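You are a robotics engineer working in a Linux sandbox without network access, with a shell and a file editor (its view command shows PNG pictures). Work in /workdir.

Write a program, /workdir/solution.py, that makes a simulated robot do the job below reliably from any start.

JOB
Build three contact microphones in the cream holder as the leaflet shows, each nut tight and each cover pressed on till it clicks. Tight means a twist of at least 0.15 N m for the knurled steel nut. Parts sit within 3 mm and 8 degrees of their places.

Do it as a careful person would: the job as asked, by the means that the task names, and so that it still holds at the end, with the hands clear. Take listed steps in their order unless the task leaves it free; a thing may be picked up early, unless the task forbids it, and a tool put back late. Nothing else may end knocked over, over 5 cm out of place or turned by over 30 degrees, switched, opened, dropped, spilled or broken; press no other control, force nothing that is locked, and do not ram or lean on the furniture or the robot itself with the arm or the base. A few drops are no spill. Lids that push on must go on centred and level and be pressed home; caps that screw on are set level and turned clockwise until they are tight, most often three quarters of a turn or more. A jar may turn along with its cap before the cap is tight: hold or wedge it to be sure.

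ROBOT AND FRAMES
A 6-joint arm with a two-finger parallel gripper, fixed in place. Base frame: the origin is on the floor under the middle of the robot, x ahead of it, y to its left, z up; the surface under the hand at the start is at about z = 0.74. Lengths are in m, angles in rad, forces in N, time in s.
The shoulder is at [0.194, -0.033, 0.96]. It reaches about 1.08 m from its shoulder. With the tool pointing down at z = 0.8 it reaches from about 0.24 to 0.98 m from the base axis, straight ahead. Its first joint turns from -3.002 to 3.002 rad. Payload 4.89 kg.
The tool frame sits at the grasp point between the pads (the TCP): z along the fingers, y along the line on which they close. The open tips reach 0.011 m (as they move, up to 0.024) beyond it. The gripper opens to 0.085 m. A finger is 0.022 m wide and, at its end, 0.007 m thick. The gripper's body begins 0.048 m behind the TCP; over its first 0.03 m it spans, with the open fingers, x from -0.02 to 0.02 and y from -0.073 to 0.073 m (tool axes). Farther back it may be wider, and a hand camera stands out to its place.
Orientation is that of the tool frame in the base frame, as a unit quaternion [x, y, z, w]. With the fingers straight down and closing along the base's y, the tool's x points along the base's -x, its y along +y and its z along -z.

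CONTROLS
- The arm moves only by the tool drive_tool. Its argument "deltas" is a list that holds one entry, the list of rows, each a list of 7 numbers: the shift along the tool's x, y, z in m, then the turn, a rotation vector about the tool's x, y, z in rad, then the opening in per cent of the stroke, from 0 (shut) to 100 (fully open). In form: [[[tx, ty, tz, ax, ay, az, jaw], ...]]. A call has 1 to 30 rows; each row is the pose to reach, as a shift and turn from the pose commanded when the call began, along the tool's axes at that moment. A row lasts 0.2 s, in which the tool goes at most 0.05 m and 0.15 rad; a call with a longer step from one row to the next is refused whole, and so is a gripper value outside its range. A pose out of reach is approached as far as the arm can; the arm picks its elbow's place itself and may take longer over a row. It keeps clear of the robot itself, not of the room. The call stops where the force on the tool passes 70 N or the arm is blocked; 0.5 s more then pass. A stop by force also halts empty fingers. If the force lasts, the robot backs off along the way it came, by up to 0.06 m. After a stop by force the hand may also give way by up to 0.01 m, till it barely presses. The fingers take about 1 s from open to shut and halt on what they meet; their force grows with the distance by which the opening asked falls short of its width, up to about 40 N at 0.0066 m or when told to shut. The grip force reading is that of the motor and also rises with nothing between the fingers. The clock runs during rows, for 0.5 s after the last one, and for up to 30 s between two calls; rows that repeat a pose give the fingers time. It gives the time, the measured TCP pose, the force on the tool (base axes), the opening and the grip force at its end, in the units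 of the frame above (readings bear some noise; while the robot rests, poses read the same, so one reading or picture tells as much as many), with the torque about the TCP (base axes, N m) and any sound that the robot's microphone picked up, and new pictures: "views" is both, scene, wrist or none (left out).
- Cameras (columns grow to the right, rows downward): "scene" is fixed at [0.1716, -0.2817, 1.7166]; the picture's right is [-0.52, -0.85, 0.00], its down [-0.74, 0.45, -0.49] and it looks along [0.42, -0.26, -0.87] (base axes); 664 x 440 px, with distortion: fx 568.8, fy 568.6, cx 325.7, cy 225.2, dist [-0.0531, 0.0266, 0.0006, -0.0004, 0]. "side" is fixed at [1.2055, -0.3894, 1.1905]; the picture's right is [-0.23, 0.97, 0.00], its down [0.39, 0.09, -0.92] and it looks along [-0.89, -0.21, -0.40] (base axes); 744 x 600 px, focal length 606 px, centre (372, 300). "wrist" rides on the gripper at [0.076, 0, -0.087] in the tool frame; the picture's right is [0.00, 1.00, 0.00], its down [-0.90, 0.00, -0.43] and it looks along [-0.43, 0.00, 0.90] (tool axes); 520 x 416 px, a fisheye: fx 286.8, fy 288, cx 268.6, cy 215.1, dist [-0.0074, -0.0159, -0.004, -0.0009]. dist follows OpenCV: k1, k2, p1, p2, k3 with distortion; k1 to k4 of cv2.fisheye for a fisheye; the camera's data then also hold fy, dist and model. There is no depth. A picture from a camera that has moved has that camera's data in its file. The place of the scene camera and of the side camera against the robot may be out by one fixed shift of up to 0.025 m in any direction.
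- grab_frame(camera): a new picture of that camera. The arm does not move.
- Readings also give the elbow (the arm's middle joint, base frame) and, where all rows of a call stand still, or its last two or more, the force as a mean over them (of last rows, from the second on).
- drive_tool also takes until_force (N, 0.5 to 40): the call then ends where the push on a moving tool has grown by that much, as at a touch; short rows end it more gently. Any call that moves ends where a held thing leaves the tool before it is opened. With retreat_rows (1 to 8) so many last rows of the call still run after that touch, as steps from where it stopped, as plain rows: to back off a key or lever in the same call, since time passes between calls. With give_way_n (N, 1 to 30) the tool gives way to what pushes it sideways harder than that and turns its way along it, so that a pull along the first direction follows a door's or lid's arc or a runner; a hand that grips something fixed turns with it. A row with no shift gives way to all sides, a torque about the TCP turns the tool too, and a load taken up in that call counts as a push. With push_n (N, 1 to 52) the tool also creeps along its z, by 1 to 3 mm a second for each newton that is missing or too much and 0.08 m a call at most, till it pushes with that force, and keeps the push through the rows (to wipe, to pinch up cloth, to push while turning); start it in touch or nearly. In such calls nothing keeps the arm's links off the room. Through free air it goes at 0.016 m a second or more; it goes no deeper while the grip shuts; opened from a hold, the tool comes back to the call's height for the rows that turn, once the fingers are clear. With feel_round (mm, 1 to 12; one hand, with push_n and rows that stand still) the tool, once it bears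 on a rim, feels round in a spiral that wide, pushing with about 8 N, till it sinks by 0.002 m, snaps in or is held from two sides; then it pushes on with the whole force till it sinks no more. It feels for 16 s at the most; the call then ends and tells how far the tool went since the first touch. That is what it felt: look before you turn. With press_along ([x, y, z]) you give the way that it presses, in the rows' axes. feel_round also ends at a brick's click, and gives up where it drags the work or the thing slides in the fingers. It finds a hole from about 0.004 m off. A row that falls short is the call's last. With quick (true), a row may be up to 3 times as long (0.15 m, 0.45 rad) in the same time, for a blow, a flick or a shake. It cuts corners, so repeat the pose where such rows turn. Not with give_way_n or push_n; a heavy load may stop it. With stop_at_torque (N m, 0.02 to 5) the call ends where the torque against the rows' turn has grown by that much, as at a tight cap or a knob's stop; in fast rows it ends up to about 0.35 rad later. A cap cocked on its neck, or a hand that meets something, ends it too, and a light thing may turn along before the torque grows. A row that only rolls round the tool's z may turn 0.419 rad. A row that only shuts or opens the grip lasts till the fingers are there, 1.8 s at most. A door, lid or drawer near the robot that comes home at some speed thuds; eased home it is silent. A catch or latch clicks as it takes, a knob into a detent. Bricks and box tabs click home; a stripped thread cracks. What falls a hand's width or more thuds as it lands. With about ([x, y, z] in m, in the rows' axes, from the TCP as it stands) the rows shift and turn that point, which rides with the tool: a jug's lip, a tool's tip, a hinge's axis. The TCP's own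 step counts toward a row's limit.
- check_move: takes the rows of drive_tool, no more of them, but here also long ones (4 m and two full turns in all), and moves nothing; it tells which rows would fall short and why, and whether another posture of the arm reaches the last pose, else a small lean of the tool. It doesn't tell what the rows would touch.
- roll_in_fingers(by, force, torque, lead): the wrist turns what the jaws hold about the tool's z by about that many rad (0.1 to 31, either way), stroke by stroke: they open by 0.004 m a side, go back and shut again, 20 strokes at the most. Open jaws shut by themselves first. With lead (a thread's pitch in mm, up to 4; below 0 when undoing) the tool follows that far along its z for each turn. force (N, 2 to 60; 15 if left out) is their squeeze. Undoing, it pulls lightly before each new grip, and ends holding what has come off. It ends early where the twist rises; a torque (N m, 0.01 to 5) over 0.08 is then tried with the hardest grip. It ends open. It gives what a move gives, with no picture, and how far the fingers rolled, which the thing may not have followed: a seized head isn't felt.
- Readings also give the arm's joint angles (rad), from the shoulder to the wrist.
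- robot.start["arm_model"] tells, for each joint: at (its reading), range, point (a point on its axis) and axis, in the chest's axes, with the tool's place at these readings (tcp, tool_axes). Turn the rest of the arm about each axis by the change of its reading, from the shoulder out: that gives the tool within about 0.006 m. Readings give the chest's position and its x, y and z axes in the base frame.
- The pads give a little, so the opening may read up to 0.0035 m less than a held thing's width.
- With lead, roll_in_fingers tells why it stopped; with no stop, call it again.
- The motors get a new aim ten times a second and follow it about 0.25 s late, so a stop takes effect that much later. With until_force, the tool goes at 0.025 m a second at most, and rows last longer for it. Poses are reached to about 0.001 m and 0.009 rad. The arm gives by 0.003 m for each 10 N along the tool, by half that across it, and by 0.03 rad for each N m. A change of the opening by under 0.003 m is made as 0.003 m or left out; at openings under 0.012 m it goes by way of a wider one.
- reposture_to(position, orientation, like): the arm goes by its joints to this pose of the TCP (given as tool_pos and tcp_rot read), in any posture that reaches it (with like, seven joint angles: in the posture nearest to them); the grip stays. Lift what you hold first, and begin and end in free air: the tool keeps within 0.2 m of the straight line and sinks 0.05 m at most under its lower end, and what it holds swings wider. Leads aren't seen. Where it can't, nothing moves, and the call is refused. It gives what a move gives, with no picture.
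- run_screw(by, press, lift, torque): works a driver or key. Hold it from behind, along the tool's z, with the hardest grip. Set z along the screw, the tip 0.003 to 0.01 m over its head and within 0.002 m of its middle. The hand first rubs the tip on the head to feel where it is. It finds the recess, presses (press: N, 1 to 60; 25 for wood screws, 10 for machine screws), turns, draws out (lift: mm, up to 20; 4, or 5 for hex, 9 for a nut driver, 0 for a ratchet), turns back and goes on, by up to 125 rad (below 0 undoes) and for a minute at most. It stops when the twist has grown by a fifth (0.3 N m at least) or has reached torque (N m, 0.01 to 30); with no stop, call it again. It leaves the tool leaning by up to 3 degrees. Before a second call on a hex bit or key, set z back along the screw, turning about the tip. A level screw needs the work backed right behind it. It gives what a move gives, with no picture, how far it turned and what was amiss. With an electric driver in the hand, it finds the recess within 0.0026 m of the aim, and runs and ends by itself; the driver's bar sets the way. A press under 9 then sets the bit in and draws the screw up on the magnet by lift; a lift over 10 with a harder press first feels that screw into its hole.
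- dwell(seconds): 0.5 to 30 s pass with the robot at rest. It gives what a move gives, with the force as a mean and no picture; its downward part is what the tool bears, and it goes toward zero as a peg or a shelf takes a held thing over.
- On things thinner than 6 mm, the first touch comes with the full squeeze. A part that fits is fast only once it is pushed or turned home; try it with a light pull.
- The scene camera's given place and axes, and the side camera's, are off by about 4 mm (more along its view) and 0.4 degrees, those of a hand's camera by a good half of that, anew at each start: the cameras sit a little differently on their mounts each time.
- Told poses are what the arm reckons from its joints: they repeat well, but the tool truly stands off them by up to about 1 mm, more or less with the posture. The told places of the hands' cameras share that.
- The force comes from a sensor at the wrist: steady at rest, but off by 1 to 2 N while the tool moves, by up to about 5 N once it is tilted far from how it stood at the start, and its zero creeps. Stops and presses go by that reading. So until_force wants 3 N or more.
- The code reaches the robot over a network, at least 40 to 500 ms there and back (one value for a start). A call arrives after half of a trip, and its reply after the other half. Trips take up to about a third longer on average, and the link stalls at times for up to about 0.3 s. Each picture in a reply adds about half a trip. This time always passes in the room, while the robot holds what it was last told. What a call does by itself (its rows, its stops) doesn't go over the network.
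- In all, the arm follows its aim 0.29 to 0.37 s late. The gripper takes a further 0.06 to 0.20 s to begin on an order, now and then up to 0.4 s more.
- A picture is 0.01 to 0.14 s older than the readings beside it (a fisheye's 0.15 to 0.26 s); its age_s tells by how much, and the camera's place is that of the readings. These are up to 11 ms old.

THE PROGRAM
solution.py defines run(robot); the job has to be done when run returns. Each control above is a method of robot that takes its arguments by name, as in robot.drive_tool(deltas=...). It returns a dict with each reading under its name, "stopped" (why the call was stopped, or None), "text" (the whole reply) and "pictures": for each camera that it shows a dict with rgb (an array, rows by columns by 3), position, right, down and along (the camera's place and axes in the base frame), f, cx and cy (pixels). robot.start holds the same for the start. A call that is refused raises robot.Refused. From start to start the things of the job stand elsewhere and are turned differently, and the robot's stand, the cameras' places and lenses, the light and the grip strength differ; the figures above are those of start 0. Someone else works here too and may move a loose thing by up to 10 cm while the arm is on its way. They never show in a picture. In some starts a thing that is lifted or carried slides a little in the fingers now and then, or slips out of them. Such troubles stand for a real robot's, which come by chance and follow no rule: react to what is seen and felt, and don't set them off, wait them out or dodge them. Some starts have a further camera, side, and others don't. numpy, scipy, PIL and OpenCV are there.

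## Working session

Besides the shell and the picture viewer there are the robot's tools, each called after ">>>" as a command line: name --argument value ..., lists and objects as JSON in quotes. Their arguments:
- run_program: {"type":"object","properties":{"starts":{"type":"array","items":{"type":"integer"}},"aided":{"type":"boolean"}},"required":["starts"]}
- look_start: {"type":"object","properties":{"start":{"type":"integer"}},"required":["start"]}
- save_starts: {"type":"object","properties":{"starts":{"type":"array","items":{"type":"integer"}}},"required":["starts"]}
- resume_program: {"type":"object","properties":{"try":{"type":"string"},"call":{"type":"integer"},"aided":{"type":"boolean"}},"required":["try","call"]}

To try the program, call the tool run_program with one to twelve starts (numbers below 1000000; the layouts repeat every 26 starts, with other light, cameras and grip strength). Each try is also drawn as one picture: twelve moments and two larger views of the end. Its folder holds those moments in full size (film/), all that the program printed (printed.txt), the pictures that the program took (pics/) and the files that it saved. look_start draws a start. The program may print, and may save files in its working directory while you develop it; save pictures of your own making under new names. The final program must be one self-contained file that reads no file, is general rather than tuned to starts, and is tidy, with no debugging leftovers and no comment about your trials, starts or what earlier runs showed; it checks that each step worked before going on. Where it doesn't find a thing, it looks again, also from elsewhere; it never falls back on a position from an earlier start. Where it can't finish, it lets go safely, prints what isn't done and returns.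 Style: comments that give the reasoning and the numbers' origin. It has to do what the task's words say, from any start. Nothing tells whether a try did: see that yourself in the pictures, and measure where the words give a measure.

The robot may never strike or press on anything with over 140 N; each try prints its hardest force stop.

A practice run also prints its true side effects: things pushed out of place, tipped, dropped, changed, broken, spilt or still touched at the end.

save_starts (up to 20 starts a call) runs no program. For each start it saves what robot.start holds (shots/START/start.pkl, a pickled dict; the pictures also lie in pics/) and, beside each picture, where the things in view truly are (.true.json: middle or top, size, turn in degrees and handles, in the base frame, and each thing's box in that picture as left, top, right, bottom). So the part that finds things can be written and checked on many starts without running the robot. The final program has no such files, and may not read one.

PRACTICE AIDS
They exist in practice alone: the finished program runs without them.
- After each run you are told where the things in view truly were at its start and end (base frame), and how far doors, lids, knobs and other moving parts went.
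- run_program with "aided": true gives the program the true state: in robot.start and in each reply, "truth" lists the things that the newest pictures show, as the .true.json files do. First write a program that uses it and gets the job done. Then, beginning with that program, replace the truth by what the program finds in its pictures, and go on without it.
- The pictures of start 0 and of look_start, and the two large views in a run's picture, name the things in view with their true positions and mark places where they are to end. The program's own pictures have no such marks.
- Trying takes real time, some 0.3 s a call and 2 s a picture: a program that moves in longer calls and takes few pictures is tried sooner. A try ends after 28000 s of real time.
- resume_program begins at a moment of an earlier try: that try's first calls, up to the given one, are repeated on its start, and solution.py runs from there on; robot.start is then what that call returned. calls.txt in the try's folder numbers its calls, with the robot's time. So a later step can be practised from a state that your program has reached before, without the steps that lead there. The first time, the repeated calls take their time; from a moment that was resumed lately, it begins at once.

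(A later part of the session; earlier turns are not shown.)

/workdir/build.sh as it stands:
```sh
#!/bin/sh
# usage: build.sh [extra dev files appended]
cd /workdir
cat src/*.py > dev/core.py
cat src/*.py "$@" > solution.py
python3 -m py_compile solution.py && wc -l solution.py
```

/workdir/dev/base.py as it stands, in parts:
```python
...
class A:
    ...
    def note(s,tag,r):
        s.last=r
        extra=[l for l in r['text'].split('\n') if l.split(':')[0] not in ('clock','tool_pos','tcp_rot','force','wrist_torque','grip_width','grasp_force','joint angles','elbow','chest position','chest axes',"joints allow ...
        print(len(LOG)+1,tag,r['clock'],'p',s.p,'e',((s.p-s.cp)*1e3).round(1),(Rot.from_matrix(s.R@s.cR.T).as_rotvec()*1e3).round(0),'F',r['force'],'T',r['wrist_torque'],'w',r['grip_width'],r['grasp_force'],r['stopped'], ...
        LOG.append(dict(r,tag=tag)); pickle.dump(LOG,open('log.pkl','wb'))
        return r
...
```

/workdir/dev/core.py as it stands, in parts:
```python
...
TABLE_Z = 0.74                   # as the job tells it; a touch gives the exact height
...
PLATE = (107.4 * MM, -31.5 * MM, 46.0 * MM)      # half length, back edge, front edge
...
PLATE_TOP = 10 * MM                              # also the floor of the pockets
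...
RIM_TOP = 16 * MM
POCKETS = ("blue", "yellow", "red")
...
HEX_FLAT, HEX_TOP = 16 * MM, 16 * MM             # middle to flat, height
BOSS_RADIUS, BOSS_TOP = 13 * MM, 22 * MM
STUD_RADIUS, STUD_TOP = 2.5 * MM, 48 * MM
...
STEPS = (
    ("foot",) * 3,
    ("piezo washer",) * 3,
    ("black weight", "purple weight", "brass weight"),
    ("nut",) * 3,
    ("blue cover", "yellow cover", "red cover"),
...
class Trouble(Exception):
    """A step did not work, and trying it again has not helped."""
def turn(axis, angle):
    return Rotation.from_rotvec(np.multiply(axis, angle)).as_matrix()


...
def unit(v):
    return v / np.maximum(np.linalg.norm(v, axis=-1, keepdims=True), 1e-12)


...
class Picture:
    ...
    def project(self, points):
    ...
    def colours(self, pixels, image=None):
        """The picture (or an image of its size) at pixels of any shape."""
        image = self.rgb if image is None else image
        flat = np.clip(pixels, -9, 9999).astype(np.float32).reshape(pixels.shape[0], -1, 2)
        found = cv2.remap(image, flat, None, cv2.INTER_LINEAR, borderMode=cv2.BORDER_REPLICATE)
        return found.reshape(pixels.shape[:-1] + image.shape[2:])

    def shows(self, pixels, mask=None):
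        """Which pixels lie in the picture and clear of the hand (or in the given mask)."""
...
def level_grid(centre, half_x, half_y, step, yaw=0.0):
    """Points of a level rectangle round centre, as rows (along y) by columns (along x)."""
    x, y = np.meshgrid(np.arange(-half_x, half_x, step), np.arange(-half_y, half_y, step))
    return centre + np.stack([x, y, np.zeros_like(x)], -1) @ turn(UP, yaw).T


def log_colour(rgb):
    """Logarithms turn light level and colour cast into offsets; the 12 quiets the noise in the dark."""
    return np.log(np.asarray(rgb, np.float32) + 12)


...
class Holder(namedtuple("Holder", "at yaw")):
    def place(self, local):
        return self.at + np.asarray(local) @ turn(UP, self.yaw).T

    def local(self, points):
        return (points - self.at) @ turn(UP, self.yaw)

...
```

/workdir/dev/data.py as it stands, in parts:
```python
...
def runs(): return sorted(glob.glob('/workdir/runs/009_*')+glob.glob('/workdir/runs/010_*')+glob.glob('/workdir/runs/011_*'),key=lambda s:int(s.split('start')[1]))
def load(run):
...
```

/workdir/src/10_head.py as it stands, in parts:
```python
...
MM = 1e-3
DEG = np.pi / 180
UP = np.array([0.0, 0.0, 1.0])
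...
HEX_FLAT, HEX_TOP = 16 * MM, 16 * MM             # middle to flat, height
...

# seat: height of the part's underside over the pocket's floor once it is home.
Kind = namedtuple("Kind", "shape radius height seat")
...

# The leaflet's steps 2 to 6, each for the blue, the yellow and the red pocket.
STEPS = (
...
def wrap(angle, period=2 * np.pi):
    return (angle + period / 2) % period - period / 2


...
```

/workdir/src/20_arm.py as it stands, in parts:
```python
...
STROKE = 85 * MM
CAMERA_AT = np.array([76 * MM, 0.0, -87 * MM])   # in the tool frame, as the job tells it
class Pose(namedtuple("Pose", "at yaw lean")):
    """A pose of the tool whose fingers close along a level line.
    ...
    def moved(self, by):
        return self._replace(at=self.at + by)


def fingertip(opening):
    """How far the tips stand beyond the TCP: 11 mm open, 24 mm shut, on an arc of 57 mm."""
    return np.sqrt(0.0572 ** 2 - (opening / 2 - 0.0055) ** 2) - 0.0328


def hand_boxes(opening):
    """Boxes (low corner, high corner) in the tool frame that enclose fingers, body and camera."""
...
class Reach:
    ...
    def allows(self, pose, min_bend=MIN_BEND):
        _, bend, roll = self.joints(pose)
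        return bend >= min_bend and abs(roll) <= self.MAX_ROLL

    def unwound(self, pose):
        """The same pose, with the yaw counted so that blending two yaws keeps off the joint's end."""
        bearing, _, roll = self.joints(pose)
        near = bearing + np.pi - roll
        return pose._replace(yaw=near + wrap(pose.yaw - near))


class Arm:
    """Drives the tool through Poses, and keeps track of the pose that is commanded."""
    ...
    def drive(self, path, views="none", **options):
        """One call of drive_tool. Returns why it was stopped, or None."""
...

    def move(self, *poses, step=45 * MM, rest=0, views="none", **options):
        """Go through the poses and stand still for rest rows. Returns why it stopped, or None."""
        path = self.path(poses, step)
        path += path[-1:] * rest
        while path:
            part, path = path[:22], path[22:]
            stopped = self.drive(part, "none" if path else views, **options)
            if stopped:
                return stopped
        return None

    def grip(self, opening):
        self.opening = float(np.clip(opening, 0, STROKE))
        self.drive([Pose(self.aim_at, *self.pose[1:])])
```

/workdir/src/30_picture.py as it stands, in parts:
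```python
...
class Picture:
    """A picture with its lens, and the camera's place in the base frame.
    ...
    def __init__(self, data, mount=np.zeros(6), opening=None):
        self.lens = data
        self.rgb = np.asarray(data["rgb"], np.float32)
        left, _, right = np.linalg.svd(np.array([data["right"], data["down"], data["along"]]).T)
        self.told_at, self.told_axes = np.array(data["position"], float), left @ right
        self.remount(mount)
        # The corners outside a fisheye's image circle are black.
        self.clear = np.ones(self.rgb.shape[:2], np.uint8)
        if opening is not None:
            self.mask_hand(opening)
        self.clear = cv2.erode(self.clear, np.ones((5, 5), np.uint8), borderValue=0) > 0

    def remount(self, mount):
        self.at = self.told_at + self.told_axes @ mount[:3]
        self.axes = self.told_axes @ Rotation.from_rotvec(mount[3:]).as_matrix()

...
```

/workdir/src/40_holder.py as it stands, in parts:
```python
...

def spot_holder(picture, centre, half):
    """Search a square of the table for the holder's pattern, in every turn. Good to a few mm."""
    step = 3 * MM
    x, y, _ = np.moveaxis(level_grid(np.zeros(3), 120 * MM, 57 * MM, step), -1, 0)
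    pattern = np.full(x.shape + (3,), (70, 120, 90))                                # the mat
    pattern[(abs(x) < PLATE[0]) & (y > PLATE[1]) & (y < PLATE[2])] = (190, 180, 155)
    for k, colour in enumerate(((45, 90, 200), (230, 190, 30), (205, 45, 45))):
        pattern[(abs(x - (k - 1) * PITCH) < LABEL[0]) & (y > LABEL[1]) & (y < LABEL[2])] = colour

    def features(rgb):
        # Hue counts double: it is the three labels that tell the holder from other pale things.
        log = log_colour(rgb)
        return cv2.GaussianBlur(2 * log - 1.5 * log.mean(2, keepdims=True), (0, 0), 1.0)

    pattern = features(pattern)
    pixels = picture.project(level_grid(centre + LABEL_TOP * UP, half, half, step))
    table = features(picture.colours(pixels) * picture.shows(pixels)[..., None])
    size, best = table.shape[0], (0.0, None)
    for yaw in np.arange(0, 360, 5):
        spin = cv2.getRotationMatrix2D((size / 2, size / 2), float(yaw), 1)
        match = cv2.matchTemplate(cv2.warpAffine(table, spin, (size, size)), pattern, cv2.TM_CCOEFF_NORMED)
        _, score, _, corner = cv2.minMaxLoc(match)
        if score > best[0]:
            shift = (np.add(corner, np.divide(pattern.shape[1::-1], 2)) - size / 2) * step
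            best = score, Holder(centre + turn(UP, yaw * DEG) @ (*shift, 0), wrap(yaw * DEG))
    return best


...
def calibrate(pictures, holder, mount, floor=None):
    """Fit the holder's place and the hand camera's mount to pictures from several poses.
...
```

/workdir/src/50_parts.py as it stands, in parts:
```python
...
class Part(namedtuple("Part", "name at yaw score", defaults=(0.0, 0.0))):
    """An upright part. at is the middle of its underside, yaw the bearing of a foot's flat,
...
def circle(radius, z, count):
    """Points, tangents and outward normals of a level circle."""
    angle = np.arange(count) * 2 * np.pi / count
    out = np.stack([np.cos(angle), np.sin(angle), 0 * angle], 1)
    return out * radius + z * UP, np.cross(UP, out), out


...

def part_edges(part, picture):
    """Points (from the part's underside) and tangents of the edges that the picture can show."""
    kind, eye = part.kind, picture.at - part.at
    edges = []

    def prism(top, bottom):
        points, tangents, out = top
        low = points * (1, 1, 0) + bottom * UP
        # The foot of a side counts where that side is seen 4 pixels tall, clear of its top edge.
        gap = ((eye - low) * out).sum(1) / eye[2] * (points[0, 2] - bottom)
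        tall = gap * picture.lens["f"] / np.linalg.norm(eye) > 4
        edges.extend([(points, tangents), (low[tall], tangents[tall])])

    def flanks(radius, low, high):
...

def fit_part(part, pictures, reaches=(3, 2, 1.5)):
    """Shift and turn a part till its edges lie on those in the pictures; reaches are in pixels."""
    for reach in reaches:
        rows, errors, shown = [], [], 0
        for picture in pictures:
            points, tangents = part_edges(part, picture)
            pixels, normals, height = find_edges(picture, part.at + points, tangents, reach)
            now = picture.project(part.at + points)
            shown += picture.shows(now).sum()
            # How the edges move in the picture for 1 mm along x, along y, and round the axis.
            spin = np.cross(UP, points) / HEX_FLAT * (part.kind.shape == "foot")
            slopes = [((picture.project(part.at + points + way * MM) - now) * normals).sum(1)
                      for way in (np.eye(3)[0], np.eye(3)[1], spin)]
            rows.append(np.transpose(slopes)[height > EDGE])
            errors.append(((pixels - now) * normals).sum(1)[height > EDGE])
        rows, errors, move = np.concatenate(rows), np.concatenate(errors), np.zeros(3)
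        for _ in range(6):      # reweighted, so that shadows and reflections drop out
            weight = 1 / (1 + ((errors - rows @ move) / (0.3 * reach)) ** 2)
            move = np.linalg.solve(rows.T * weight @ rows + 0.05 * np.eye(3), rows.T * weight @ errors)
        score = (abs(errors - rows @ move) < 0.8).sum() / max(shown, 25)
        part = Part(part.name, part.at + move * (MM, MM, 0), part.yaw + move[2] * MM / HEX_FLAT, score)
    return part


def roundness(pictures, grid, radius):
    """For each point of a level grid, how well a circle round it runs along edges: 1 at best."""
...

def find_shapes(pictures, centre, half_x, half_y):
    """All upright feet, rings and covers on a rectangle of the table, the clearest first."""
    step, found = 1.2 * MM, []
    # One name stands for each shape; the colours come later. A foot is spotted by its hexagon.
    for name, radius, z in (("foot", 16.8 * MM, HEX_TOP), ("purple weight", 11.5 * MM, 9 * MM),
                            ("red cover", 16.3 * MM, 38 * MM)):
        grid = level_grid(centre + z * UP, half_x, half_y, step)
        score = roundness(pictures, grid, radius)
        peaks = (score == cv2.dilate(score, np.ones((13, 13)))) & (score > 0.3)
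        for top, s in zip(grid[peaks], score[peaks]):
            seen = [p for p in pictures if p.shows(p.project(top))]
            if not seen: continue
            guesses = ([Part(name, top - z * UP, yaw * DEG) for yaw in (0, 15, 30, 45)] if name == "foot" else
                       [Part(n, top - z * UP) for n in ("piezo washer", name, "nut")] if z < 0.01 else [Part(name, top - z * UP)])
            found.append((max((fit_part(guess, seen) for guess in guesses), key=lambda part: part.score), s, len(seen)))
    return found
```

```bash
cd /workdir && python3 - <<'E'
import re
p='src/10_head.py'; s=open(p).read()
a=s.index('# seat: height of'); b=s.index("# The leaflet's steps 2 to 6")
s=s[:a]+'''# seat: the height of the part's underside over the pocket's floor once it is home.
# hold: the height of the fingertips over that underside. They clear the table under a ring by
# 1.5 mm and the pocket's rim round a foot by 2 mm, and leave a cover's mouth free.
# top, side: the colours of the part, typical of the hand camera.
Kind = namedtuple("Kind", "shape radius height seat hold top side")
KINDS = {name: Kind(shape, *np.multiply(sizes, MM), top, side) for name, shape, sizes, top, side in (
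    ("foot", "foot", (16.0, 48, 0, 8), (155, 158, 158), (45, 70, 58)),
    ("piezo washer", "ring", (11.2, 8, 22, 1.5), (225, 158, 170), (87, 63, 63)),
    ("black weight", "ring", (11.2, 10, 30, 1.5), (42, 46, 48), (7, 17, 12)),
    ("purple weight", "ring", (11.2, 10, 30, 1.5), (118, 85, 192), (36, 30, 70)),
    ("brass weight", "ring", (11.2, 10, 30, 1.5), (178, 145, 62), (61, 65, 16)),
    ("nut", "ring", (12.05, 9, 40, 1.5), (155, 158, 158), (45, 70, 58)),
    ("blue cover", "cover", (16.3, 38, 16, 12), (78, 124, 220), (34, 74, 130)),
    ("yellow cover", "cover", (16.3, 38, 16, 12), (235, 213, 75), (150, 134, 27)),
    ("red cover", "cover", (16.3, 38, 16, 12), (212, 75, 70), (133, 47, 36)),
)}

'''+s[b:]
open(p,'w').write(s)
p='src/50_parts.py'; s=open(p).read()
a=s.index('def find_shapes')
s=s[:a]+'''def name_by_colour(part, pictures):
    """The kind of this shape whose colours are nearest to the part's."""
    kind, tops, sides = part.kind, [], []
    rim, _, out = circle(kind.radius, kind.height / 2, 32)
    for picture in pictures:
        eye = picture.at - part.at
        tops.append(np.median(picture.colours(picture.project(part.at + circle(7 * MM, kind.height, 16)[0])), 0))
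        tall = ((eye - rim) * out).sum(1) / (eye @ eye) * kind.height * picture.lens["f"] > 3
        sides += list(picture.colours(picture.project(part.at + rim))[tall])

    def gap(seen, typical):
        step = log_colour(seen) - log_colour(typical)
        return np.sum((step - 0.7 * step.mean()) ** 2)       # the hue says more than the brightness

    # Tops mirror the lamps and often burn out to white: the darkest view is the truest. Sides
    # never do, so they count threefold.
    top = min(tops, key=np.sum)
    return min((name for name, other in KINDS.items() if other.shape == kind.shape), key=lambda name: (
        gap(top, KINDS[name].top) + (3 * gap(np.median(sides, 0), KINDS[name].side) if sides else 0)))


SURE = 0.58      # a part matches some 0.7 to 0.95 of its edges, other round things under 0.5


def find_parts(pictures, centre, half_x, half_y, yaw=0.0):
    """All upright parts on a rectangle of the table, the clearest first."""
    found = []
    # For each shape: the circle by which it is spotted (radius, height), and the models to fit.
    for radius, z, models in (
            (16.8 * MM, HEX_TOP, [("foot", angle * DEG) for angle in (0, 15, 30, 45)]),
            (11.5 * MM, 9 * MM, [(name, 0.0) for name in ("piezo washer", "brass weight", "nut")]),
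            (16.3 * MM, 38 * MM, [("red cover", 0.0)])):
        grid = level_grid(centre + z * UP, half_x, half_y, 1.2 * MM, yaw)
        score = roundness(pictures, grid, radius)
        for top in grid[(score == cv2.dilate(score, np.ones((13, 13)))) & (score > 0.3)]:
            views = [picture for picture in pictures if picture.shows(picture.project(top))]
            if not views:
                continue
            part = max((fit_part(Part(name, top - z * UP, angle), views) for name, angle in models),
                       key=lambda part: part.score)
            if part.score > SURE:
                found.append(fit_part(part._replace(name=name_by_colour(part, views)), views))
    found.sort(key=lambda part: -part.score)
    return [part for k, part in enumerate(found)
            if all(np.linalg.norm(part.at - other.at) > 18 * MM for other in found[:k])]


'''
open(p,'w').write(s)
E
cat > /tmp/t.py <<'E'
from data import *
E={}
for run in runs():
    h,pics,T,s=load(run)
    P=[p for t,p in pics if t.startswith('survey')]
    F=find_parts(P,h.place((0,.11,0)),.5,.24)
    def match(part):
        d=[np.hypot(*(part.at-c)[:2]) for _,c,_ in T]; k=np.argmin(d)
        return (T[k],d[k]) if d[k]<.004 else (None,None)
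    bad=[(p.name,h.local(p.at).round(2),round(p.score,2)) for p in F if not match(p)[0] or match(p)[0][0]!=p.name]
    print(run.split('/')[-1],len(F),bad,end=' | ')
    n=ok=named=0
    for t,p in pics:
        if not t.startswith('close'): continue
        at,ax=p.tool
        G=find_parts([p],np.r_[at[:2],h.at[2]],.1,.1)
        tg=[g for g in G if np.hypot(*(g.at-at)[:2])<.004]
        if not tg: print('MISS',t,end=';'); continue
        for g in G:
            m,d=match(g)
            if m is None: print('FALSE',g.name,h.local(g.at).round(2),round(g.score,2),end=';')
            elif m[0]!=g.name: print('NAME',m[0],'as',g.name,end=';')
        g=tg[0]; m,d=match(g)
        f=[f for f in F if np.linalg.norm(f.at-g.at)<.004][0]
        E.setdefault(m[0],[]).append([g.score,*(ax.T@(g.at-m[1]*(1,1,0)-g.at*UP))[:2]*1e3,*(ax.T@(g.at-f.at))[:2]*1e3,wrap(g.yaw-m[2]*DEG,60*DEG)/DEG*(m[0]=='foot')])
    print()
for n,e in E.items():
    e=np.array(e); print(n.ljust(14),'minscore %.2f'%e[:,0].min(),'mean',e.mean(0).round(2),'sd',e.std(0).round(2))
E
./py /tmp/t.py
```

```text
010_start0 16 [('nut', array([0.42, 0.23, 0.  ]), np.float64(1.0))] | 
010_start1 16 [('nut', array([0.42, 0.23, 0.  ]), np.float64(1.0))] | 
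010_start2 16 [('nut', array([0.42, 0.22, 0.  ]), np.float64(1.0))] | 
009_start3 16 [('nut', array([0.42, 0.22, 0.  ]), np.float64(1.0))] | 
010_start4 19 [('nut', array([0.42, 0.22, 0.  ]), np.float64(1.0)), ('nut', array([0.49, 0.22, 0.  ]), np.float64(0.6)), ('blue cover', array([-0.43,  0.22,  0.  ]), np.float64(0.59)), ('foot', array([-0.45, -0.08,  0.  ]), np.float64(0.51))] | 
010_start5 16 [('nut', array([0.42, 0.22, 0.  ]), np.float64(0.92))] | NAME piezo washer as nut;
010_start6 16 [('nut', array([0.42, 0.22, 0.  ]), np.float64(1.0))] | 
010_start7 16 [('nut', array([0.42, 0.22, 0.  ]), np.float64(1.0))] | 
010_start8 16 [('nut', array([0.42, 0.22, 0.  ]), np.float64(1.0))] | NAME brass weight as piezo washer;FALSE nut [0.11 0.17 0.  ] 0.48;FALSE nut [0.13 0.12 0.  ] 0.62;
010_start9 16 [('nut', array([0.42, 0.22, 0.  ]), np.float64(1.0))] | 
009_start10 16 [('nut', array([0.42, 0.22, 0.  ]), np.float64(0.94))] | NAME black weight as nut;NAME black weight as nut;
010_start11 16 [('nut', array([0.42, 0.22, 0.  ]), np.float64(1.0))] | 
010_start12 18 [('nut', array([0.42, 0.23, 0.  ]), np.float64(1.0)), ('nut', array([0.49, 0.23, 0.  ]), np.float64(0.58)), ('piezo washer', array([-0.48,  0.31,  0.  ]), np.float64(0.52))] | 
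010_start13 16 [('nut', array([0.42, 0.22, 0.  ]), np.float64(1.0))] | 
foot           minscore 0.71 mean [ 0.82  0.01  0.09  0.07  0.09 -0.08] sd [0.07 0.47 0.55 0.28 0.2  0.45]
piezo washer   minscore 0.88 mean [0.99 0.12 0.04 0.13 0.06 0.  ] sd [0.03 0.56 0.45 0.38 0.2  0.  ]
brass weight   minscore 0.92 mean [ 0.98  0.32 -0.15  0.13 -0.03  0.  ] sd [0.03 0.46 0.45 0.31 0.19 0.  ]
purple weight  minscore 0.94 mean [ 0.99  0.14  0.01  0.13 -0.01  0.  ] sd [0.02 0.46 0.46 0.31 0.16 0.  ]
black weight   minscore 0.65 mean [ 0.87  0.15  0.25 -0.09  0.04  0.  ] sd [0.07 0.53 0.47 0.31 0.13 0.  ]
nut            minscore 1.00 mean [ 1.    0.19 -0.07  0.01 -0.06  0.  ] sd [0.   0.55 0.48 0.24 0.2  0.  ]
red cover      minscore 0.75 mean [ 0.85  0.51 -0.09  0.34 -0.15  0.  ] sd [0.06 0.53 0.5  0.21 0.27 0.  ]
yellow cover   minscore 0.81 mean [0.88 0.3  0.27 0.33 0.12 0.  ] sd [0.05 0.4  0.3  0.24 0.21 0.  ]
blue cover     minscore 0.76 mean [ 0.86  0.5   0.09  0.33 -0.14  0.  ] sd [0.05 0.49 0.44 0.45 0.23 0.  ]
```

```bash
cd /workdir && python3 - <<'E'
p='src/50_parts.py'; s=open(p).read()
s=s.replace('''            if part.score > SURE:
                found.append(fit_part(part._replace(name=name_by_colour(part, views)), views))
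    found.sort(key=lambda part: -part.score)
''','''            if part.score > SURE:
                found.append(fit_part(part._replace(name=name_by_colour(part, views)), views))
    found = sorted((part for part in found if part.score > SURE), key=lambda part: -part.score)
''')
s=s.replace('''def part_edges(part, picture):
    """Points (from the part's underside) and tangents of the edges that the picture can show."""''','''def part_edges(part, picture, seated=False):
    """Points (from the part's underside) and tangents of the edges that the picture can show."""''')
s=s.replace('''        tall = gap * picture.lens["f"] / np.linalg.norm(eye) > 4
''','''        tall = gap * picture.lens["f"] / np.linalg.norm(eye) > 4
        tall &= not (seated and kind.shape == "foot")      # the pocket's rim hides it
''')
s=s.replace('def fit_part(part, pictures, reaches=(3, 2, 1.5)):','def fit_part(part, pictures, seated=False):')
s=s.replace('''    """Shift and turn a part till its edges lie on those in the pictures; reaches are in pixels."""
    for reach in reaches:''','''    """Shift and turn a part till its edges lie on those in the pictures."""
    for reach in (3, 2, 1.5):       # pixels''')
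s=s.replace('points, tangents = part_edges(part, picture)','points, tangents = part_edges(part, picture, seated)')
open(p,'w').write(s)
p='src/30_picture.py'; s=open(p).read()
s=s.replace('''        self.clear = cv2.erode(self.clear, np.ones((5, 5), np.uint8), borderValue=0) > 0
''','''        self.clear = cv2.erode(self.clear, np.ones((5, 5), np.uint8), borderValue=0) > 0
        # Where the picture shows bare mat, green or blue, nothing stands in the line of sight.
        red, green, _ = cv2.split(cv2.blur(log_colour(self.rgb), (3, 3)))
        self.mat = cv2.erode(np.uint8(self.clear & (green - red > 0.2)), np.ones((5, 5), np.uint8)) > 0
''')
open(p,'w').write(s)
E
cat > src/60_plan.py <<'E'
# ------------------------------------------------------------------------------------ planning

PAD = 11 * MM            # half the width of a finger
PLAY = 14 * MM           # the fingers open this much wider than the part
CARRY = 85 * MM          # over the table; a finished microphone stands 64 mm tall
MAX_LEAN = 25 * DEG      # tipped farther to its own side, the camera comes too near the table


def grasp_pose(kind, at, yaw, lean):
    """The pose in which the pads lie on a part whose underside is at at.

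    A leaning pad stands on one corner. That corner is brought so near to the part's axis that
    the pad's edge has risen by only 2 mm where it meets the part.
    """
    side = -1.0 if lean < 0 else 1.0
    out = min(PAD * np.cos(lean), 2 * MM / max(abs(np.tan(lean)), 1e-6))
    corner = at + turn(UP, yaw) @ (side * out, 0, kind.hold)
    pose = Pose(corner, yaw, lean)
    return pose.moved(-pose.axes @ (side * PAD, 0, fingertip(2 * kind.radius)))


def view_pose(target, height, yaw, lean, angle=18 * DEG):
    """The pose, with the fingertips at that height over target, in which the camera sees target
    at that angle from the tool's z. Beyond some 28 degrees fingers and held parts would hide it."""
    axes = Pose(target, yaw, lean).axes
    sight = axes @ (-np.sin(angle), 0, np.cos(angle))
    distance = (height + (axes @ (CAMERA_AT - fingertip(0) * UP))[2]) / -sight[2]
    return Pose(target - distance * sight - axes @ CAMERA_AT, yaw, lean)


def hand_points(opening):
    """Points all over the hand in the tool frame, 10 mm apart at most."""
    return np.concatenate([
        np.stack(np.meshgrid(*(np.linspace(a, b, int((b - a) / (10 * MM)) + 2) for a, b in zip(*box))), -1).reshape(-1, 3)
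        for box in hand_boxes(opening)])


def clearance(points, parts, holder=None):
    """The least distance from the points to the parts and the holder, taken as columns on the
    table. A hand that is clear of them is so on its straight way up as well."""
    columns = []
    for part in parts:
        x, y, z = part.at
        if part.kind.shape == "foot":
            # The stud is taken 7 mm thick, so that it cannot pass between the points.
            columns += [(x, y, HEX_FLAT / np.cos(30 * DEG), z + BOSS_TOP), (x, y, 7 * MM, z + STUD_TOP)]
        else:
            columns.append((x, y, part.kind.radius, z + part.kind.height))
    least = np.inf
    for x, y, radius, top in columns:
        beside = np.hypot(points[:, 0] - x, points[:, 1] - y) - radius
        least = min(least, np.maximum(beside, points[:, 2] - top).min())
    if holder:
        x, y, z = holder.local(points).T
        # The tabs for its screws stand 19 mm out from the plate's ends.
        least = min(least, np.max([abs(x) - PLATE[0] - 19 * MM, PLATE[1] - y, y - PLATE[2], z - RIM_TOP], 0).min())
    return least


def unseen(points, pictures):
    """The share of the points through which no picture shows the bare mat. Things that are not
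    modelled, as the leaflet or those on the next bench, can only stand at such points."""
    free = np.zeros(len(points), bool)
    for picture in pictures:
        free |= picture.shows(picture.project(points), picture.mat)
    return 1 - free.mean()


E
cat > src/70_job.py <<'E'
# ------------------------------------------------------------------------------------ the job

class Job:
    """What is known of the bench, and the steps that are worked on it."""

    def __init__(self, robot):
        self.robot = robot
        self.arm = Arm(robot)
        self.reach = self.arm.reach
        self.holder = None
        self.mount = np.zeros(6)
        self.overview = None          # the fixed camera's picture
        self.views = []               # the hand camera's pictures of the whole mat
        self.loose = []               # the parts that lie on the mat
        self.stacks = [[], [], []]    # those that are fitted, for each pocket
        self.held = None              # the part in the hand; its at is in the tool frame

    # ---- moving and looking

    @property
    def front(self):
        """The bearing of the holder's open side, away from the leaflet."""
        return self.holder.yaw + 90 * DEG

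    def move(self, *poses, **options):
        stopped = self.arm.move(*poses, **options)
        if stopped:
            raise Trouble(f"the arm was stopped on its way ({stopped})")

    def raised(self, pose):
        """The pose, lifted if need be till the fingers and what they hold are at carrying height."""
        low = pose.at[2] - fingertip(0) * np.cos(pose.lean) - PAD * abs(np.sin(pose.lean))
        if self.held:
            low = min(low, (pose.at + pose.axes @ self.held.at)[2])
        return pose.moved(max(self.holder.at[2] + CARRY - low, 0) * UP)

    def travel(self, *poses, **options):
        """Straight up to carrying height, across, and straight down to the first of the poses."""
        here, there = self.raised(self.arm.pose), self.raised(self.reach.unwound(poses[0]))
        way = [here, there]
        # Turning or leaning near the end of its reach, the hand passes by a point nearer to the robot.
        if not all(self.reach.allows(pose, 0.1) for pose in self.arm.path(way, 20 * MM)):
            middle = Pose(*((a + b) / 2 for a, b in zip(here, there)))
            way.insert(1, self.raised(middle.moved(0.1 * unit((self.reach.shoulder - middle.at) * (1, 1, 0)))))
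        # Standing still for a row at the corners keeps the lagging arm from cutting them.
        self.move(here, *way, there, *poses, **options)

    def picture_from(self, pose):
        # Two rows of rest let the arm come to a stand before the picture is taken.
        self.travel(pose, rest=2, views="wrist")
        return Picture(self.arm.reading["pictures"]["wrist"], self.mount, self.arm.width)

    def look(self, target, height, yaw, lean=0.0, angle=18 * DEG):
        """A picture of target, with the yaw and lean as near to the given ones as the reach allows."""
        choices = [(yaw + swing, tip) for swing in np.arange(-180, 180, 15) * DEG
                   for tip in np.append(np.arange(-45, 26, 3) * DEG, lean)]
        for swing, tip in sorted(choices, key=lambda c: abs(c[0] - yaw) + abs(c[1] - lean)):
            pose = self.raised(view_pose(target, height, swing, tip, angle))
            if self.reach.allows(pose):
                return self.picture_from(pose)
        raise Trouble("a place on the bench is out of reach")

    # ---- getting to know the bench

    def find_holder(self):
        """Spot the holder with the fixed cameras; if the arm hides it, turn the arm aside."""
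        table = self.reach.shoulder * (1, 1, 0) + TABLE_Z * UP
        pictures = dict(self.robot.start["pictures"])
        start = self.arm.pose
        for swing in (0, 35, -35, 70, -70):
            if swing:
                at = self.reach.shoulder + turn(UP, swing * DEG) @ (start.at - self.reach.shoulder)
                self.move(Pose(at, start.yaw + swing * DEG, start.lean), rest=2, views="both")
                pictures = self.arm.reading["pictures"]
            for name in ("scene", "side", "wrist"):
                if name in pictures:
                    picture = Picture(pictures[name])
                    score, holder = spot_holder(picture, table, 1.15)
                    if score > HOLDER_SURE:
                        self.holder, self.overview = holder, picture
                        return
        raise Trouble("the holder was not found")

    def photograph_mat(self):
        """Six overlapping pictures, from about 0.29 m, of the mat beside and before the holder."""
        spots = [(-0.17, 0.21), (0, 0.21), (0.17, 0.21), (0.17, 0.04), (0, 0.04), (-0.17, 0.04)]
        self.arm.opening = STROKE
        self.views = [self.look(self.holder.place((x, y, 0)), 0.175, self.front, angle=10 * DEG) for x, y in spots]

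    def list_parts(self):
        # Parts are laid out within 0.24 m of the holder and may be moved by 0.1 m; what lies
        # farther off belongs to the next bench.
        found = find_parts(self.views, self.holder.place((0, 0.11, 0)), 0.36, 0.28, self.holder.yaw)
        self.loose = [part for part in found if not self.in_holder(part.at)]
        print("parts", len(self.loose), [(p.name, p.at[:2].round(3).tolist(), round(float(p.score), 2)) for p in self.loose if p.score < .7]) #dbg

    def in_holder(self, at):
        x, y, _ = self.holder.local(at)
        return abs(x) < PLATE[0] and PLATE[1] < y < PLATE[2]

    def survey(self):
        self.photograph_mat()
        self.list_parts()

    def prepare(self):
        """Find the holder, calibrate the hand camera on it, and list the parts."""
        self.find_holder()
        rough = self.holder
        self.photograph_mat()
        score, self.holder = spot_holder(self.views[4], rough.at, 0.2)
        if score < HOLDER_SURE:
            raise Trouble("the hand camera does not see the holder")
        # Views from all round tell the camera's shift on the hand from the holder's place.
        toward = np.arctan2(*(self.reach.shoulder - self.holder.at)[1::-1])
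        pictures = self.views[3:] + [self.look(self.holder.pocket(1), CARRY, toward + swing * DEG, angle=10 * DEG)
                                     for swing in (65, 0, -65, -165)]
        self.holder, self.mount, _ = calibrate(pictures, self.holder, self.mount, TABLE_Z + PLATE_TOP)
        self.holder, self.mount, share = calibrate(pictures, self.holder, self.mount, self.feel_floor())
        print("holder", self.holder, self.mount, share) #dbg
        if share < 0.5:
            raise Trouble("the holder's edges do not fit its model")
        for picture in self.views:
            picture.remount(self.mount)
        self.overview.at = self.overview.at + self.holder.at - rough.at
        self.list_parts()

    def feel_floor(self):
        """The height of the nearest pocket's floor, by a touch with the shut fingers."""
        floor = min(map(self.holder.pocket, range(3)), key=lambda at: np.linalg.norm(at - self.reach.shoulder))
        pose = Pose(floor + fingertip(0) * UP, self.front, 0.0)
        if not self.reach.allows(self.raised(pose)):
            return floor[2]
        self.arm.opening = 0
        self.travel(pose.moved(12 * MM * UP), rest=1)
        touched = self.arm.move(pose.moved(-10 * MM * UP), step=1.2 * MM, until_force=4)
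        height = self.arm.at[2] - fingertip(0)
        self.move(self.raised(self.arm.pose))
        if not touched or abs(height - floor[2]) > 5 * MM:
            raise Trouble("the pocket's floor is not where the pictures show it")
        return height

    # ---- choosing how to hold

    def cost(self, pose, points, parts, holder=None):
        """What speaks against a pose, with 1 for about 60 degrees of yaw; inf where it would collide."""
        points = pose.at + points @ pose.axes.T
        gap = clearance(points, parts, holder)
        if gap < 1.5 * MM:
            return np.inf
        return (abs(wrap(pose.yaw - self.front)) + max(8 * MM - gap, 0) / MM
                + 40 * unseen(points, self.views + [self.overview]))

    def yaws(self, part):
        """A foot is held by two flats; the other parts are round."""
        if part.kind.shape == "foot":
            return part.yaw + np.arange(30, 360, 60) * DEG
        return self.front + np.arange(0, 360, 15) * DEG

    def best_pose(self, part, lean, others, holder=None, looks=False):
        """The cost and the pose of the best way to take or leave a part with this lean."""
        points = hand_points(2 * part.kind.radius + PLAY)
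        best = np.inf, None
        for yaw in self.yaws(part):
            pose = grasp_pose(part.kind, part.at, yaw, lean)
            needed = [pose, self.raised(pose).moved(part.kind.hold * UP)]
            if looks:
                needed.append(self.pocket_view(part.at, yaw, lean))
            if all(map(self.reach.allows, needed)):
                best = min(best, (self.cost(pose, points, others, holder), pose), key=lambda choice: choice[0])
        return best

    def pocket_view(self, at, yaw, lean):
        """The pose that shows a pocket's stack beside what the hand holds."""
        return view_pose(at * (1, 1, 0) + (self.holder.at[2] + PLATE_TOP + BOSS_TOP) * UP, 65 * MM, yaw, lean)

    def around(self, part):
        """The other parts, fitted ones included."""
        return [other for other in sum(self.stacks, self.loose) if np.hypot(*(other.at - part.at)[:2]) > 10 * MM]

    def plan(self, part, goal):
        """Cost, pose to take the part and pose to leave it at goal (None: only to take it)."""
        best = np.inf, None, None
        for lean in sorted(np.arange(-45 * DEG, MAX_LEAN + DEG, 5 * DEG), key=abs):
            lean = round(lean / DEG) * DEG
            price = abs(lean) / (5 * DEG)
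            if price > best[0] or (goal and abs(lean) > MAX_LEAN):
                break
            taking, take = self.best_pose(part, lean, self.around(part), self.holder)
            leaving, leave = self.best_pose(goal, lean, self.around(goal), looks=True) if goal and take else (0, None)
            if price + taking + leaving < best[0]:
                best = price + taking + leaving, take, leave
        return best

    def free_spot(self, part, lean):
        """A pose that leaves the part on bare mat, well within reach and away from the rest."""
        grid = level_grid(self.holder.place((0, 0.16, 0)), 0.18, 0.09, 15 * MM, self.holder.yaw).reshape(-1, 3)
        patch = level_grid(np.zeros(3), 30 * MM, 30 * MM, 10 * MM).reshape(-1, 3)
        others = sum(self.stacks, self.loose)
        for at in sorted(grid, key=lambda at: -clearance(at[None], others, self.holder))[:40]:
            spot = Part(part.name, at, self.holder.yaw)
            if unseen(at + patch, self.views) < 0.05 and self.best_pose(spot, 0.0, others, self.holder)[1]:
                pose = self.best_pose(spot, lean, others, self.holder)[1]
                if pose:
                    return spot, pose
        raise Trouble(f"there is no room to set the {part.name} down")

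    # ---- taking a part

    def take(self, name, goal):
        """Take a part of this name. Returns the pose in which it can be left at goal, or None if
        it was only to be reached with a steep lean and has to be taken afresh."""
        for attempt in range(5):
            choices = [part for part in self.loose if part.name == name]
            # Of more than are needed, those nearest to the holder are this bench's.
            needed = sum(STEPS, ()).count(name) - [part.name for part in sum(self.stacks, [])].count(name)
            choices = sorted(choices, key=lambda part: np.linalg.norm(part.at - self.holder.at))[:needed]
            plans = [(*self.plan(part, goal), part) for part in choices]
            if not any(take for _, take, _, _ in plans):
                plans = [(*self.plan(part, None), part) for part in choices]
            cost, take, leave, part = min(plans, key=lambda plan: plan[0], default=(np.inf, None, None, None))
            print("plan", name, round(cost, 1), take and (take.at.round(3), round(take.yaw / DEG), round(take.lean / DEG)), leave and round(leave.yaw / DEG)) #dbg
            if take and self.pick(part, take):
                return leave
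            self.survey()
        raise Trouble(f"no {name} could be found and taken")

    def pick(self, part, plan):
        """Look at the part again and grip it. False if the bench has changed or the grip failed."""
        kind = part.kind
        self.arm.opening = 2 * kind.radius + PLAY
        picture = self.look(part.at, CARRY, plan.yaw, plan.lean)
        seen = fit_part(part, [picture])
        strangers = [other for other in find_parts([picture], part.at, 0.07, 0.07) if not self.in_holder(other.at)
                     and all(np.linalg.norm(other.at - known.at) > 8 * MM for known in self.loose)]
        print(" look", round(seen.score, 2), ((seen.at - part.at) * 1e3).round(1), strangers) #dbg
        if seen.score < 0.5 or any(other.score > 0.7 for other in strangers):
            return False
        pose = grasp_pose(kind, seen.at, plan.yaw + seen.yaw - part.yaw, plan.lean)
        # The last 50 mm are those in which a finger could meet something.
        self.travel(pose.moved(50 * MM * UP))
        if self.arm.move(pose, step=5 * MM, rest=1, until_force=5) and self.arm.at[2] > pose.at[2] + 2 * MM:
            print(" blocked", self.arm.at - pose.at) #dbg
            return False
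        self.arm.grip(0)
        pose = self.arm.pose
        print(" grip", self.arm.width, self.arm.reading["force"], ((self.arm.at - pose.at) * 1e3).round(1)) #dbg
        if not self.grips(kind):
            self.arm.grip(2 * kind.radius + PLAY)
            return False
        # The fingers centre the part between them.
        self.held = part._replace(at=self.arm.axes.T @ (seen.at - self.arm.at) * (1, 0, 1))
        self.loose = [other for other in self.loose if other is not part]
        return True

    def grips(self, kind):
        """The opening tells a part that is held across its middle from none, or one held awry."""
        return abs(self.arm.width - 2 * kind.radius) < 2 * MM

    def release(self, kind):
        self.arm.grip(2 * kind.radius + PLAY)
        self.held = None

    def set_aside(self):
        """Stand the held part on the mat."""
        part = self.held
        spot, pose = self.free_spot(part, self.arm.pose.lean)
        pose = pose._replace(at=spot.at - pose.axes @ part.at)
        self.travel(pose.moved(15 * MM * UP))
        self.arm.move(pose.moved(-6 * MM * UP), step=2 * MM, until_force=4)
        self.release(part.kind)
        self.loose.append(spot)

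    # ---- fitting a part

    def goal(self, name, pocket):
        """The part as it is to sit in the pocket."""
        stack = self.stacks[pocket]
        at = stack[0].at if stack else self.holder.pocket(pocket)
        return Part(name, at + KINDS[name].seat * UP, self.holder.yaw)

    def fit(self, name, pocket):
        """Take a part and fit it; whatever goes amiss, the part is laid down and taken afresh."""
        for attempt in range(6):
            goal = self.goal(name, pocket)
            leave = self.take(name, goal)
            if leave and self.put(goal, pocket, leave):
                return
            if self.held and self.grips(goal.kind):
                self.set_aside()
            else:
                self.held = None
                self.survey()
        raise Trouble(f"the {name} would not go into the {POCKETS[pocket]} pocket")

    def put(self, goal, pocket, leave):
        """Carry the held part to its pocket and bring it home. False if that failed."""
        kind, stack = goal.kind, self.stacks[pocket]
        view = self.pocket_view(goal.at, leave.yaw, leave.lean)
        picture = self.picture_from(view)
        if not self.grips(kind):
            print(" lost", self.arm.width) #dbg
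            return False
        # The same picture shows the held part and the foot, so the camera's own errors cancel.
        at, axes = picture.tool
        held = Part(goal.name, at + axes @ self.held.at, leave.yaw + 90 * DEG)
        seen = max((fit_part(held._replace(at=held.at + turn(UP, leave.yaw) @ (shift * MM, 0, 0)), [picture])
                    for shift in (0, -2, 2, -4, 4)), key=lambda part: part.score)
        slide = axes.T @ (seen.at - held.at)
        print(" held", round(seen.score, 2), (slide * 1e3).round(2), round(wrap(seen.yaw - held.yaw, 60 * DEG) / DEG, 1)) #dbg
        if seen.score < 0.45 or np.linalg.norm(slide) > 2 * MM:
            return False
        self.held = self.held._replace(at=self.held.at + slide)
        if stack:
            foot = fit_part(stack[0], [picture], seated=True)
            print(" foot", round(foot.score, 2), ((foot.at - stack[0].at) * 1e3).round(2)) #dbg
            if foot.score > 0.4 and np.linalg.norm(foot.at - stack[0].at) < 1.5 * MM:
                goal = goal._replace(at=foot.at + kind.seat * UP)
        seat = leave._replace(at=goal.at - leave.axes @ self.held.at)
        if not self.lower(goal, seat):
            return False
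        if goal.name == "nut":
            self.screw(goal, pocket)
        elif kind.shape == "cover":
            self.press()
        self.release(kind)
        seen = fit_part(goal, [self.picture_from(view)], seated=True)
        print(" check", round(seen.score, 2), ((seen.at - goal.at) * 1e3).round(2), round(wrap(seen.yaw - goal.yaw, 60 * DEG) / DEG, 1)) #dbg
        if seen.score < 0.4 or np.linalg.norm(seen.at - goal.at) > 3 * MM:
            raise Trouble(f"the {goal.name} is not seen in the {POCKETS[pocket]} pocket")
        stack.append(seen)
        return True

    def lower(self, goal, seat):
        """Let the held part down till it bears. True if it then stands as low as it should."""
        kind = goal.kind
        # Heights over its seat: where the part meets the rim or the stud, and where it comes to rest.
        entry = RIM_TOP - PLATE_TOP if kind.shape == "foot" else STUD_TOP - kind.seat
        rest = NUT_REST - kind.seat if goal.name == "nut" else 1.2 * MM if kind.shape == "cover" else 0.0
        above = seat.moved((entry + 4 * MM) * UP)
        self.travel(above, rest=1)
        # After a miss, try a ring of places 1 mm off: the chamfers catch about that much.
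        for shift in np.vstack([np.zeros(3), circle(1 * MM, 0, 6)[0] @ turn(UP, seat.yaw).T]):
            if shift.any():
                self.move(self.arm.pose.moved(4 * MM * UP), above.moved(shift), step=5 * MM, rest=1)
            zero = np.array(self.arm.reading["force"])
            end = seat.moved(shift + (rest - 4 * MM) * UP)
            for force in (4, 8):
                stopped = self.arm.move(end, step=2 * MM, until_force=force)
                height = self.arm.at[2] - seat.at[2] - rest
                print(" lower", (shift * 1e3).round(1), force, bool(stopped), round(height * 1e3, 2), (self.arm.reading["force"] - zero).round(1), ((self.arm.at - end.at)[:2] * 1e3).round(1), self.arm.width) #dbg
                if height < 1.2 * MM:
                    return self.grips(kind)
        return False

    def press(self):
        """Push the held cover straight down, harder by steps, till it clicks."""
        start, zero = self.arm.pose, np.array(self.arm.reading["force"])
        clicked = False
        while not clicked and (push := self.arm.reading["force"] - zero)[2] < 55:
            # The arm gives 0.15 mm for each newton from the side: yielding so keeps the push straight.
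            self.move(self.arm.pose.moved(push * (0.15 * MM, 0.15 * MM, 0) - 3 * MM * UP), step=1.5 * MM, rest=2)
            clicked = "heard: snap" in self.arm.reading["text"]
            print(" press", (self.arm.reading["force"] - zero).round(1), ((self.arm.at - start.at) * 1e3).round(1), clicked) #dbg
            if start.at[2] - self.arm.at[2] > 10 * MM:
                break
        self.move(start._replace(at=self.arm.at), step=4 * MM, rest=1)
        if not clicked:
            raise Trouble("a cover did not click")

    def stroke(self, goal):
        """The lean, and the first and last yaw, of the longest clockwise turn round a stud."""
        others, points = self.around(goal), hand_points(2 * goal.kind.radius + PLAY)
        best = 0.0, None
        for lean in np.array([0, 4, 8, 12, 16, 20]) * DEG:
            poses = [self.reach.unwound(grasp_pose(goal.kind, goal.at, yaw, lean)) for yaw in np.arange(0, 360, 5) * DEG]
            run = []
            for pose in sorted(poses, key=lambda pose: -pose.yaw):
                clear = self.reach.allows(pose) and clearance(pose.at + points @ pose.axes.T, others) > 3 * MM
                run = run + [pose.yaw] if clear else []
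                # An upright hand is the better one unless the lean gains much.
                if run and (worth := (run[0] - run[-1]) * (1 - lean / (40 * DEG))) > best[0]:
                    best = worth, (lean, run[0], run[-1])
        if best[0] < 20 * DEG:
            raise Trouble("there is no room to turn a nut")
        return best[1]

    def screw(self, goal, pocket):
        """Run the nut down its stud, stroke by stroke, and tighten it."""
        kind = goal.kind
        lean, first, last = self.stroke(goal)
        print(" stroke", round(lean / DEG), round(first / DEG), round(last / DEG)) #dbg

        def pose(yaw, sunk=0.0):
            # The pads are tall enough to take the nut anywhere on its way from this one height.
            return grasp_pose(kind, goal.at + (1 * MM - sunk) * UP, yaw, lean)

        def swing(start, end, lead=0.0, **options):
            count = int(abs(end - start) / (0.4 if lean == 0 else 0.13)) + 1
            yaws = np.linspace(start, end, count + 1)[1:]
            return self.arm.follow([pose(yaw, lead * (start - yaw) / (2 * np.pi)) for yaw in yaws], **options)

        turned = 0.0
        while turned < 9 * 2 * np.pi:
            self.arm.grip(2 * kind.radius + 9 * MM)
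            self.held = None
            self.move(pose(self.arm.pose.yaw), step=3 * MM)
            swing(self.arm.pose.yaw, first)
            # A light grip, which slips round the knurl before it can harm the thread.
            self.arm.grip(2 * kind.radius - 0.6 * MM)
            stopped = swing(first, last, THREAD, stop_at_torque=0.1)
            turned += first - self.arm.pose.yaw
            print(" turn", round(turned / 2 / np.pi, 2), self.arm.width, self.arm.reading["force"], self.arm.reading["wrist_torque"], stopped) #dbg
            if stopped:
                self.arm.grip(2 * kind.radius + 9 * MM)
                yaw = first if lean else max(self.arm.pose.yaw, last + 90 * DEG)
                swing(self.arm.pose.yaw, yaw)
                self.arm.grip(0)
                zero = self.arm.reading["wrist_torque"][2]
                for yaw in np.arange(yaw, max(last, yaw - 90 * DEG), -2.5 * DEG)[1:]:
                    self.move(pose(yaw), rest=2)
                    twist = self.arm.reading["wrist_torque"][2] - zero
                    print(" twist", round(twist, 2), self.arm.width, self.arm.reading["force"]) #dbg
                    if twist > TIGHT:
                        return
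        raise Trouble(f"the nut in the {POCKETS[pocket]} pocket did not come tight")

    def stand_clear(self):
        if self.held and self.grips(self.held.kind):
            self.set_aside()
        self.held = None
        self.look(self.holder.place((0, 0.15, 0)), 0.2, self.front)


NUT_REST = 46 * MM
THREAD = 1 * MM
TIGHT = 0.26


def run(robot):
    job = Job(robot)
    job.prepare()
    for step in STEPS:
        for pocket, name in enumerate(step):
            job.fit(name, pocket)
    job.stand_clear()
E
python3 - <<'E'
p='/workdir/src/20_arm.py'; s=open(p).read()
a=s.index('    def move(self, *poses'); b=s.index('    def grip(')
s=s[:a]+'''    def follow(self, path, views="none", **options):
        """A path of any length, in calls of few enough rows. Returns why it stopped, or None."""
        while path:
            part, path = path[:22], path[22:]
            stopped = self.drive(part, "none" if path else views, **options)
            if stopped:
                return stopped
        return None

    def move(self, *poses, step=45 * MM, rest=0, **options):
        """Go through the poses and stand still for rest rows. Returns why it stopped, or None."""
        path = self.path(poses, step)
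        return self.follow(path + path[-1:] * rest, **options)

'''+s[b:]
open(p,'w').write(s)
p='/workdir/src/40_holder.py'; s=open(p).read()
s=s.replace('def spot_holder(','HOLDER_SURE = 0.6     # the holder matches its pattern by 0.6 to 0.95, other things by 0.4 at most\n\n\ndef spot_holder(')
open(p,'w').write(s)
E
cat > dev/harness.py <<'E'


import pickle, traceback, builtins
_run = run
class _Spy:
    def __init__(s, robot):
        s._r = robot; s.start = robot.start; s.Refused = robot.Refused; s.log = [dict(robot.start, call='start', notes=[])]
    def __getattr__(s, name):
        f = getattr(s._r, name)
        def g(**kw):
            r = f(**kw)
            s.log.append(dict(r, call=name, kw=kw, notes=[]))
            odd = [l for l in r['text'].split('\n') if l.startswith('heard') and 'snap' not in l]
            if odd: print('SOUND', odd)
            return r
        return g
def run(robot):
    np.set_printoptions(precision=4, suppress=True, linewidth=200)
    spy = _Spy(robot); out = open('trace.txt', 'w')
    def say(*a):
        line = ' '.join(map(str, a)); spy.log[-1]['notes'].append(line)
        out.write(f"{len(spy.log)-1} {spy.log[-1]['clock']} {line}\n"); out.flush()
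    globals()['print'] = say
    try:
        _run(spy)
    except Exception:
        say('CRASH', traceback.format_exc())
    builtins.print([n[-150:] for n in sum((r['notes'] for r in spy.log), [])[-1:]])
    pickle.dump(spy.log, open('log.pkl', 'wb'))
E
./build.sh dev/harness.py
```

```text
1154 solution.py
```

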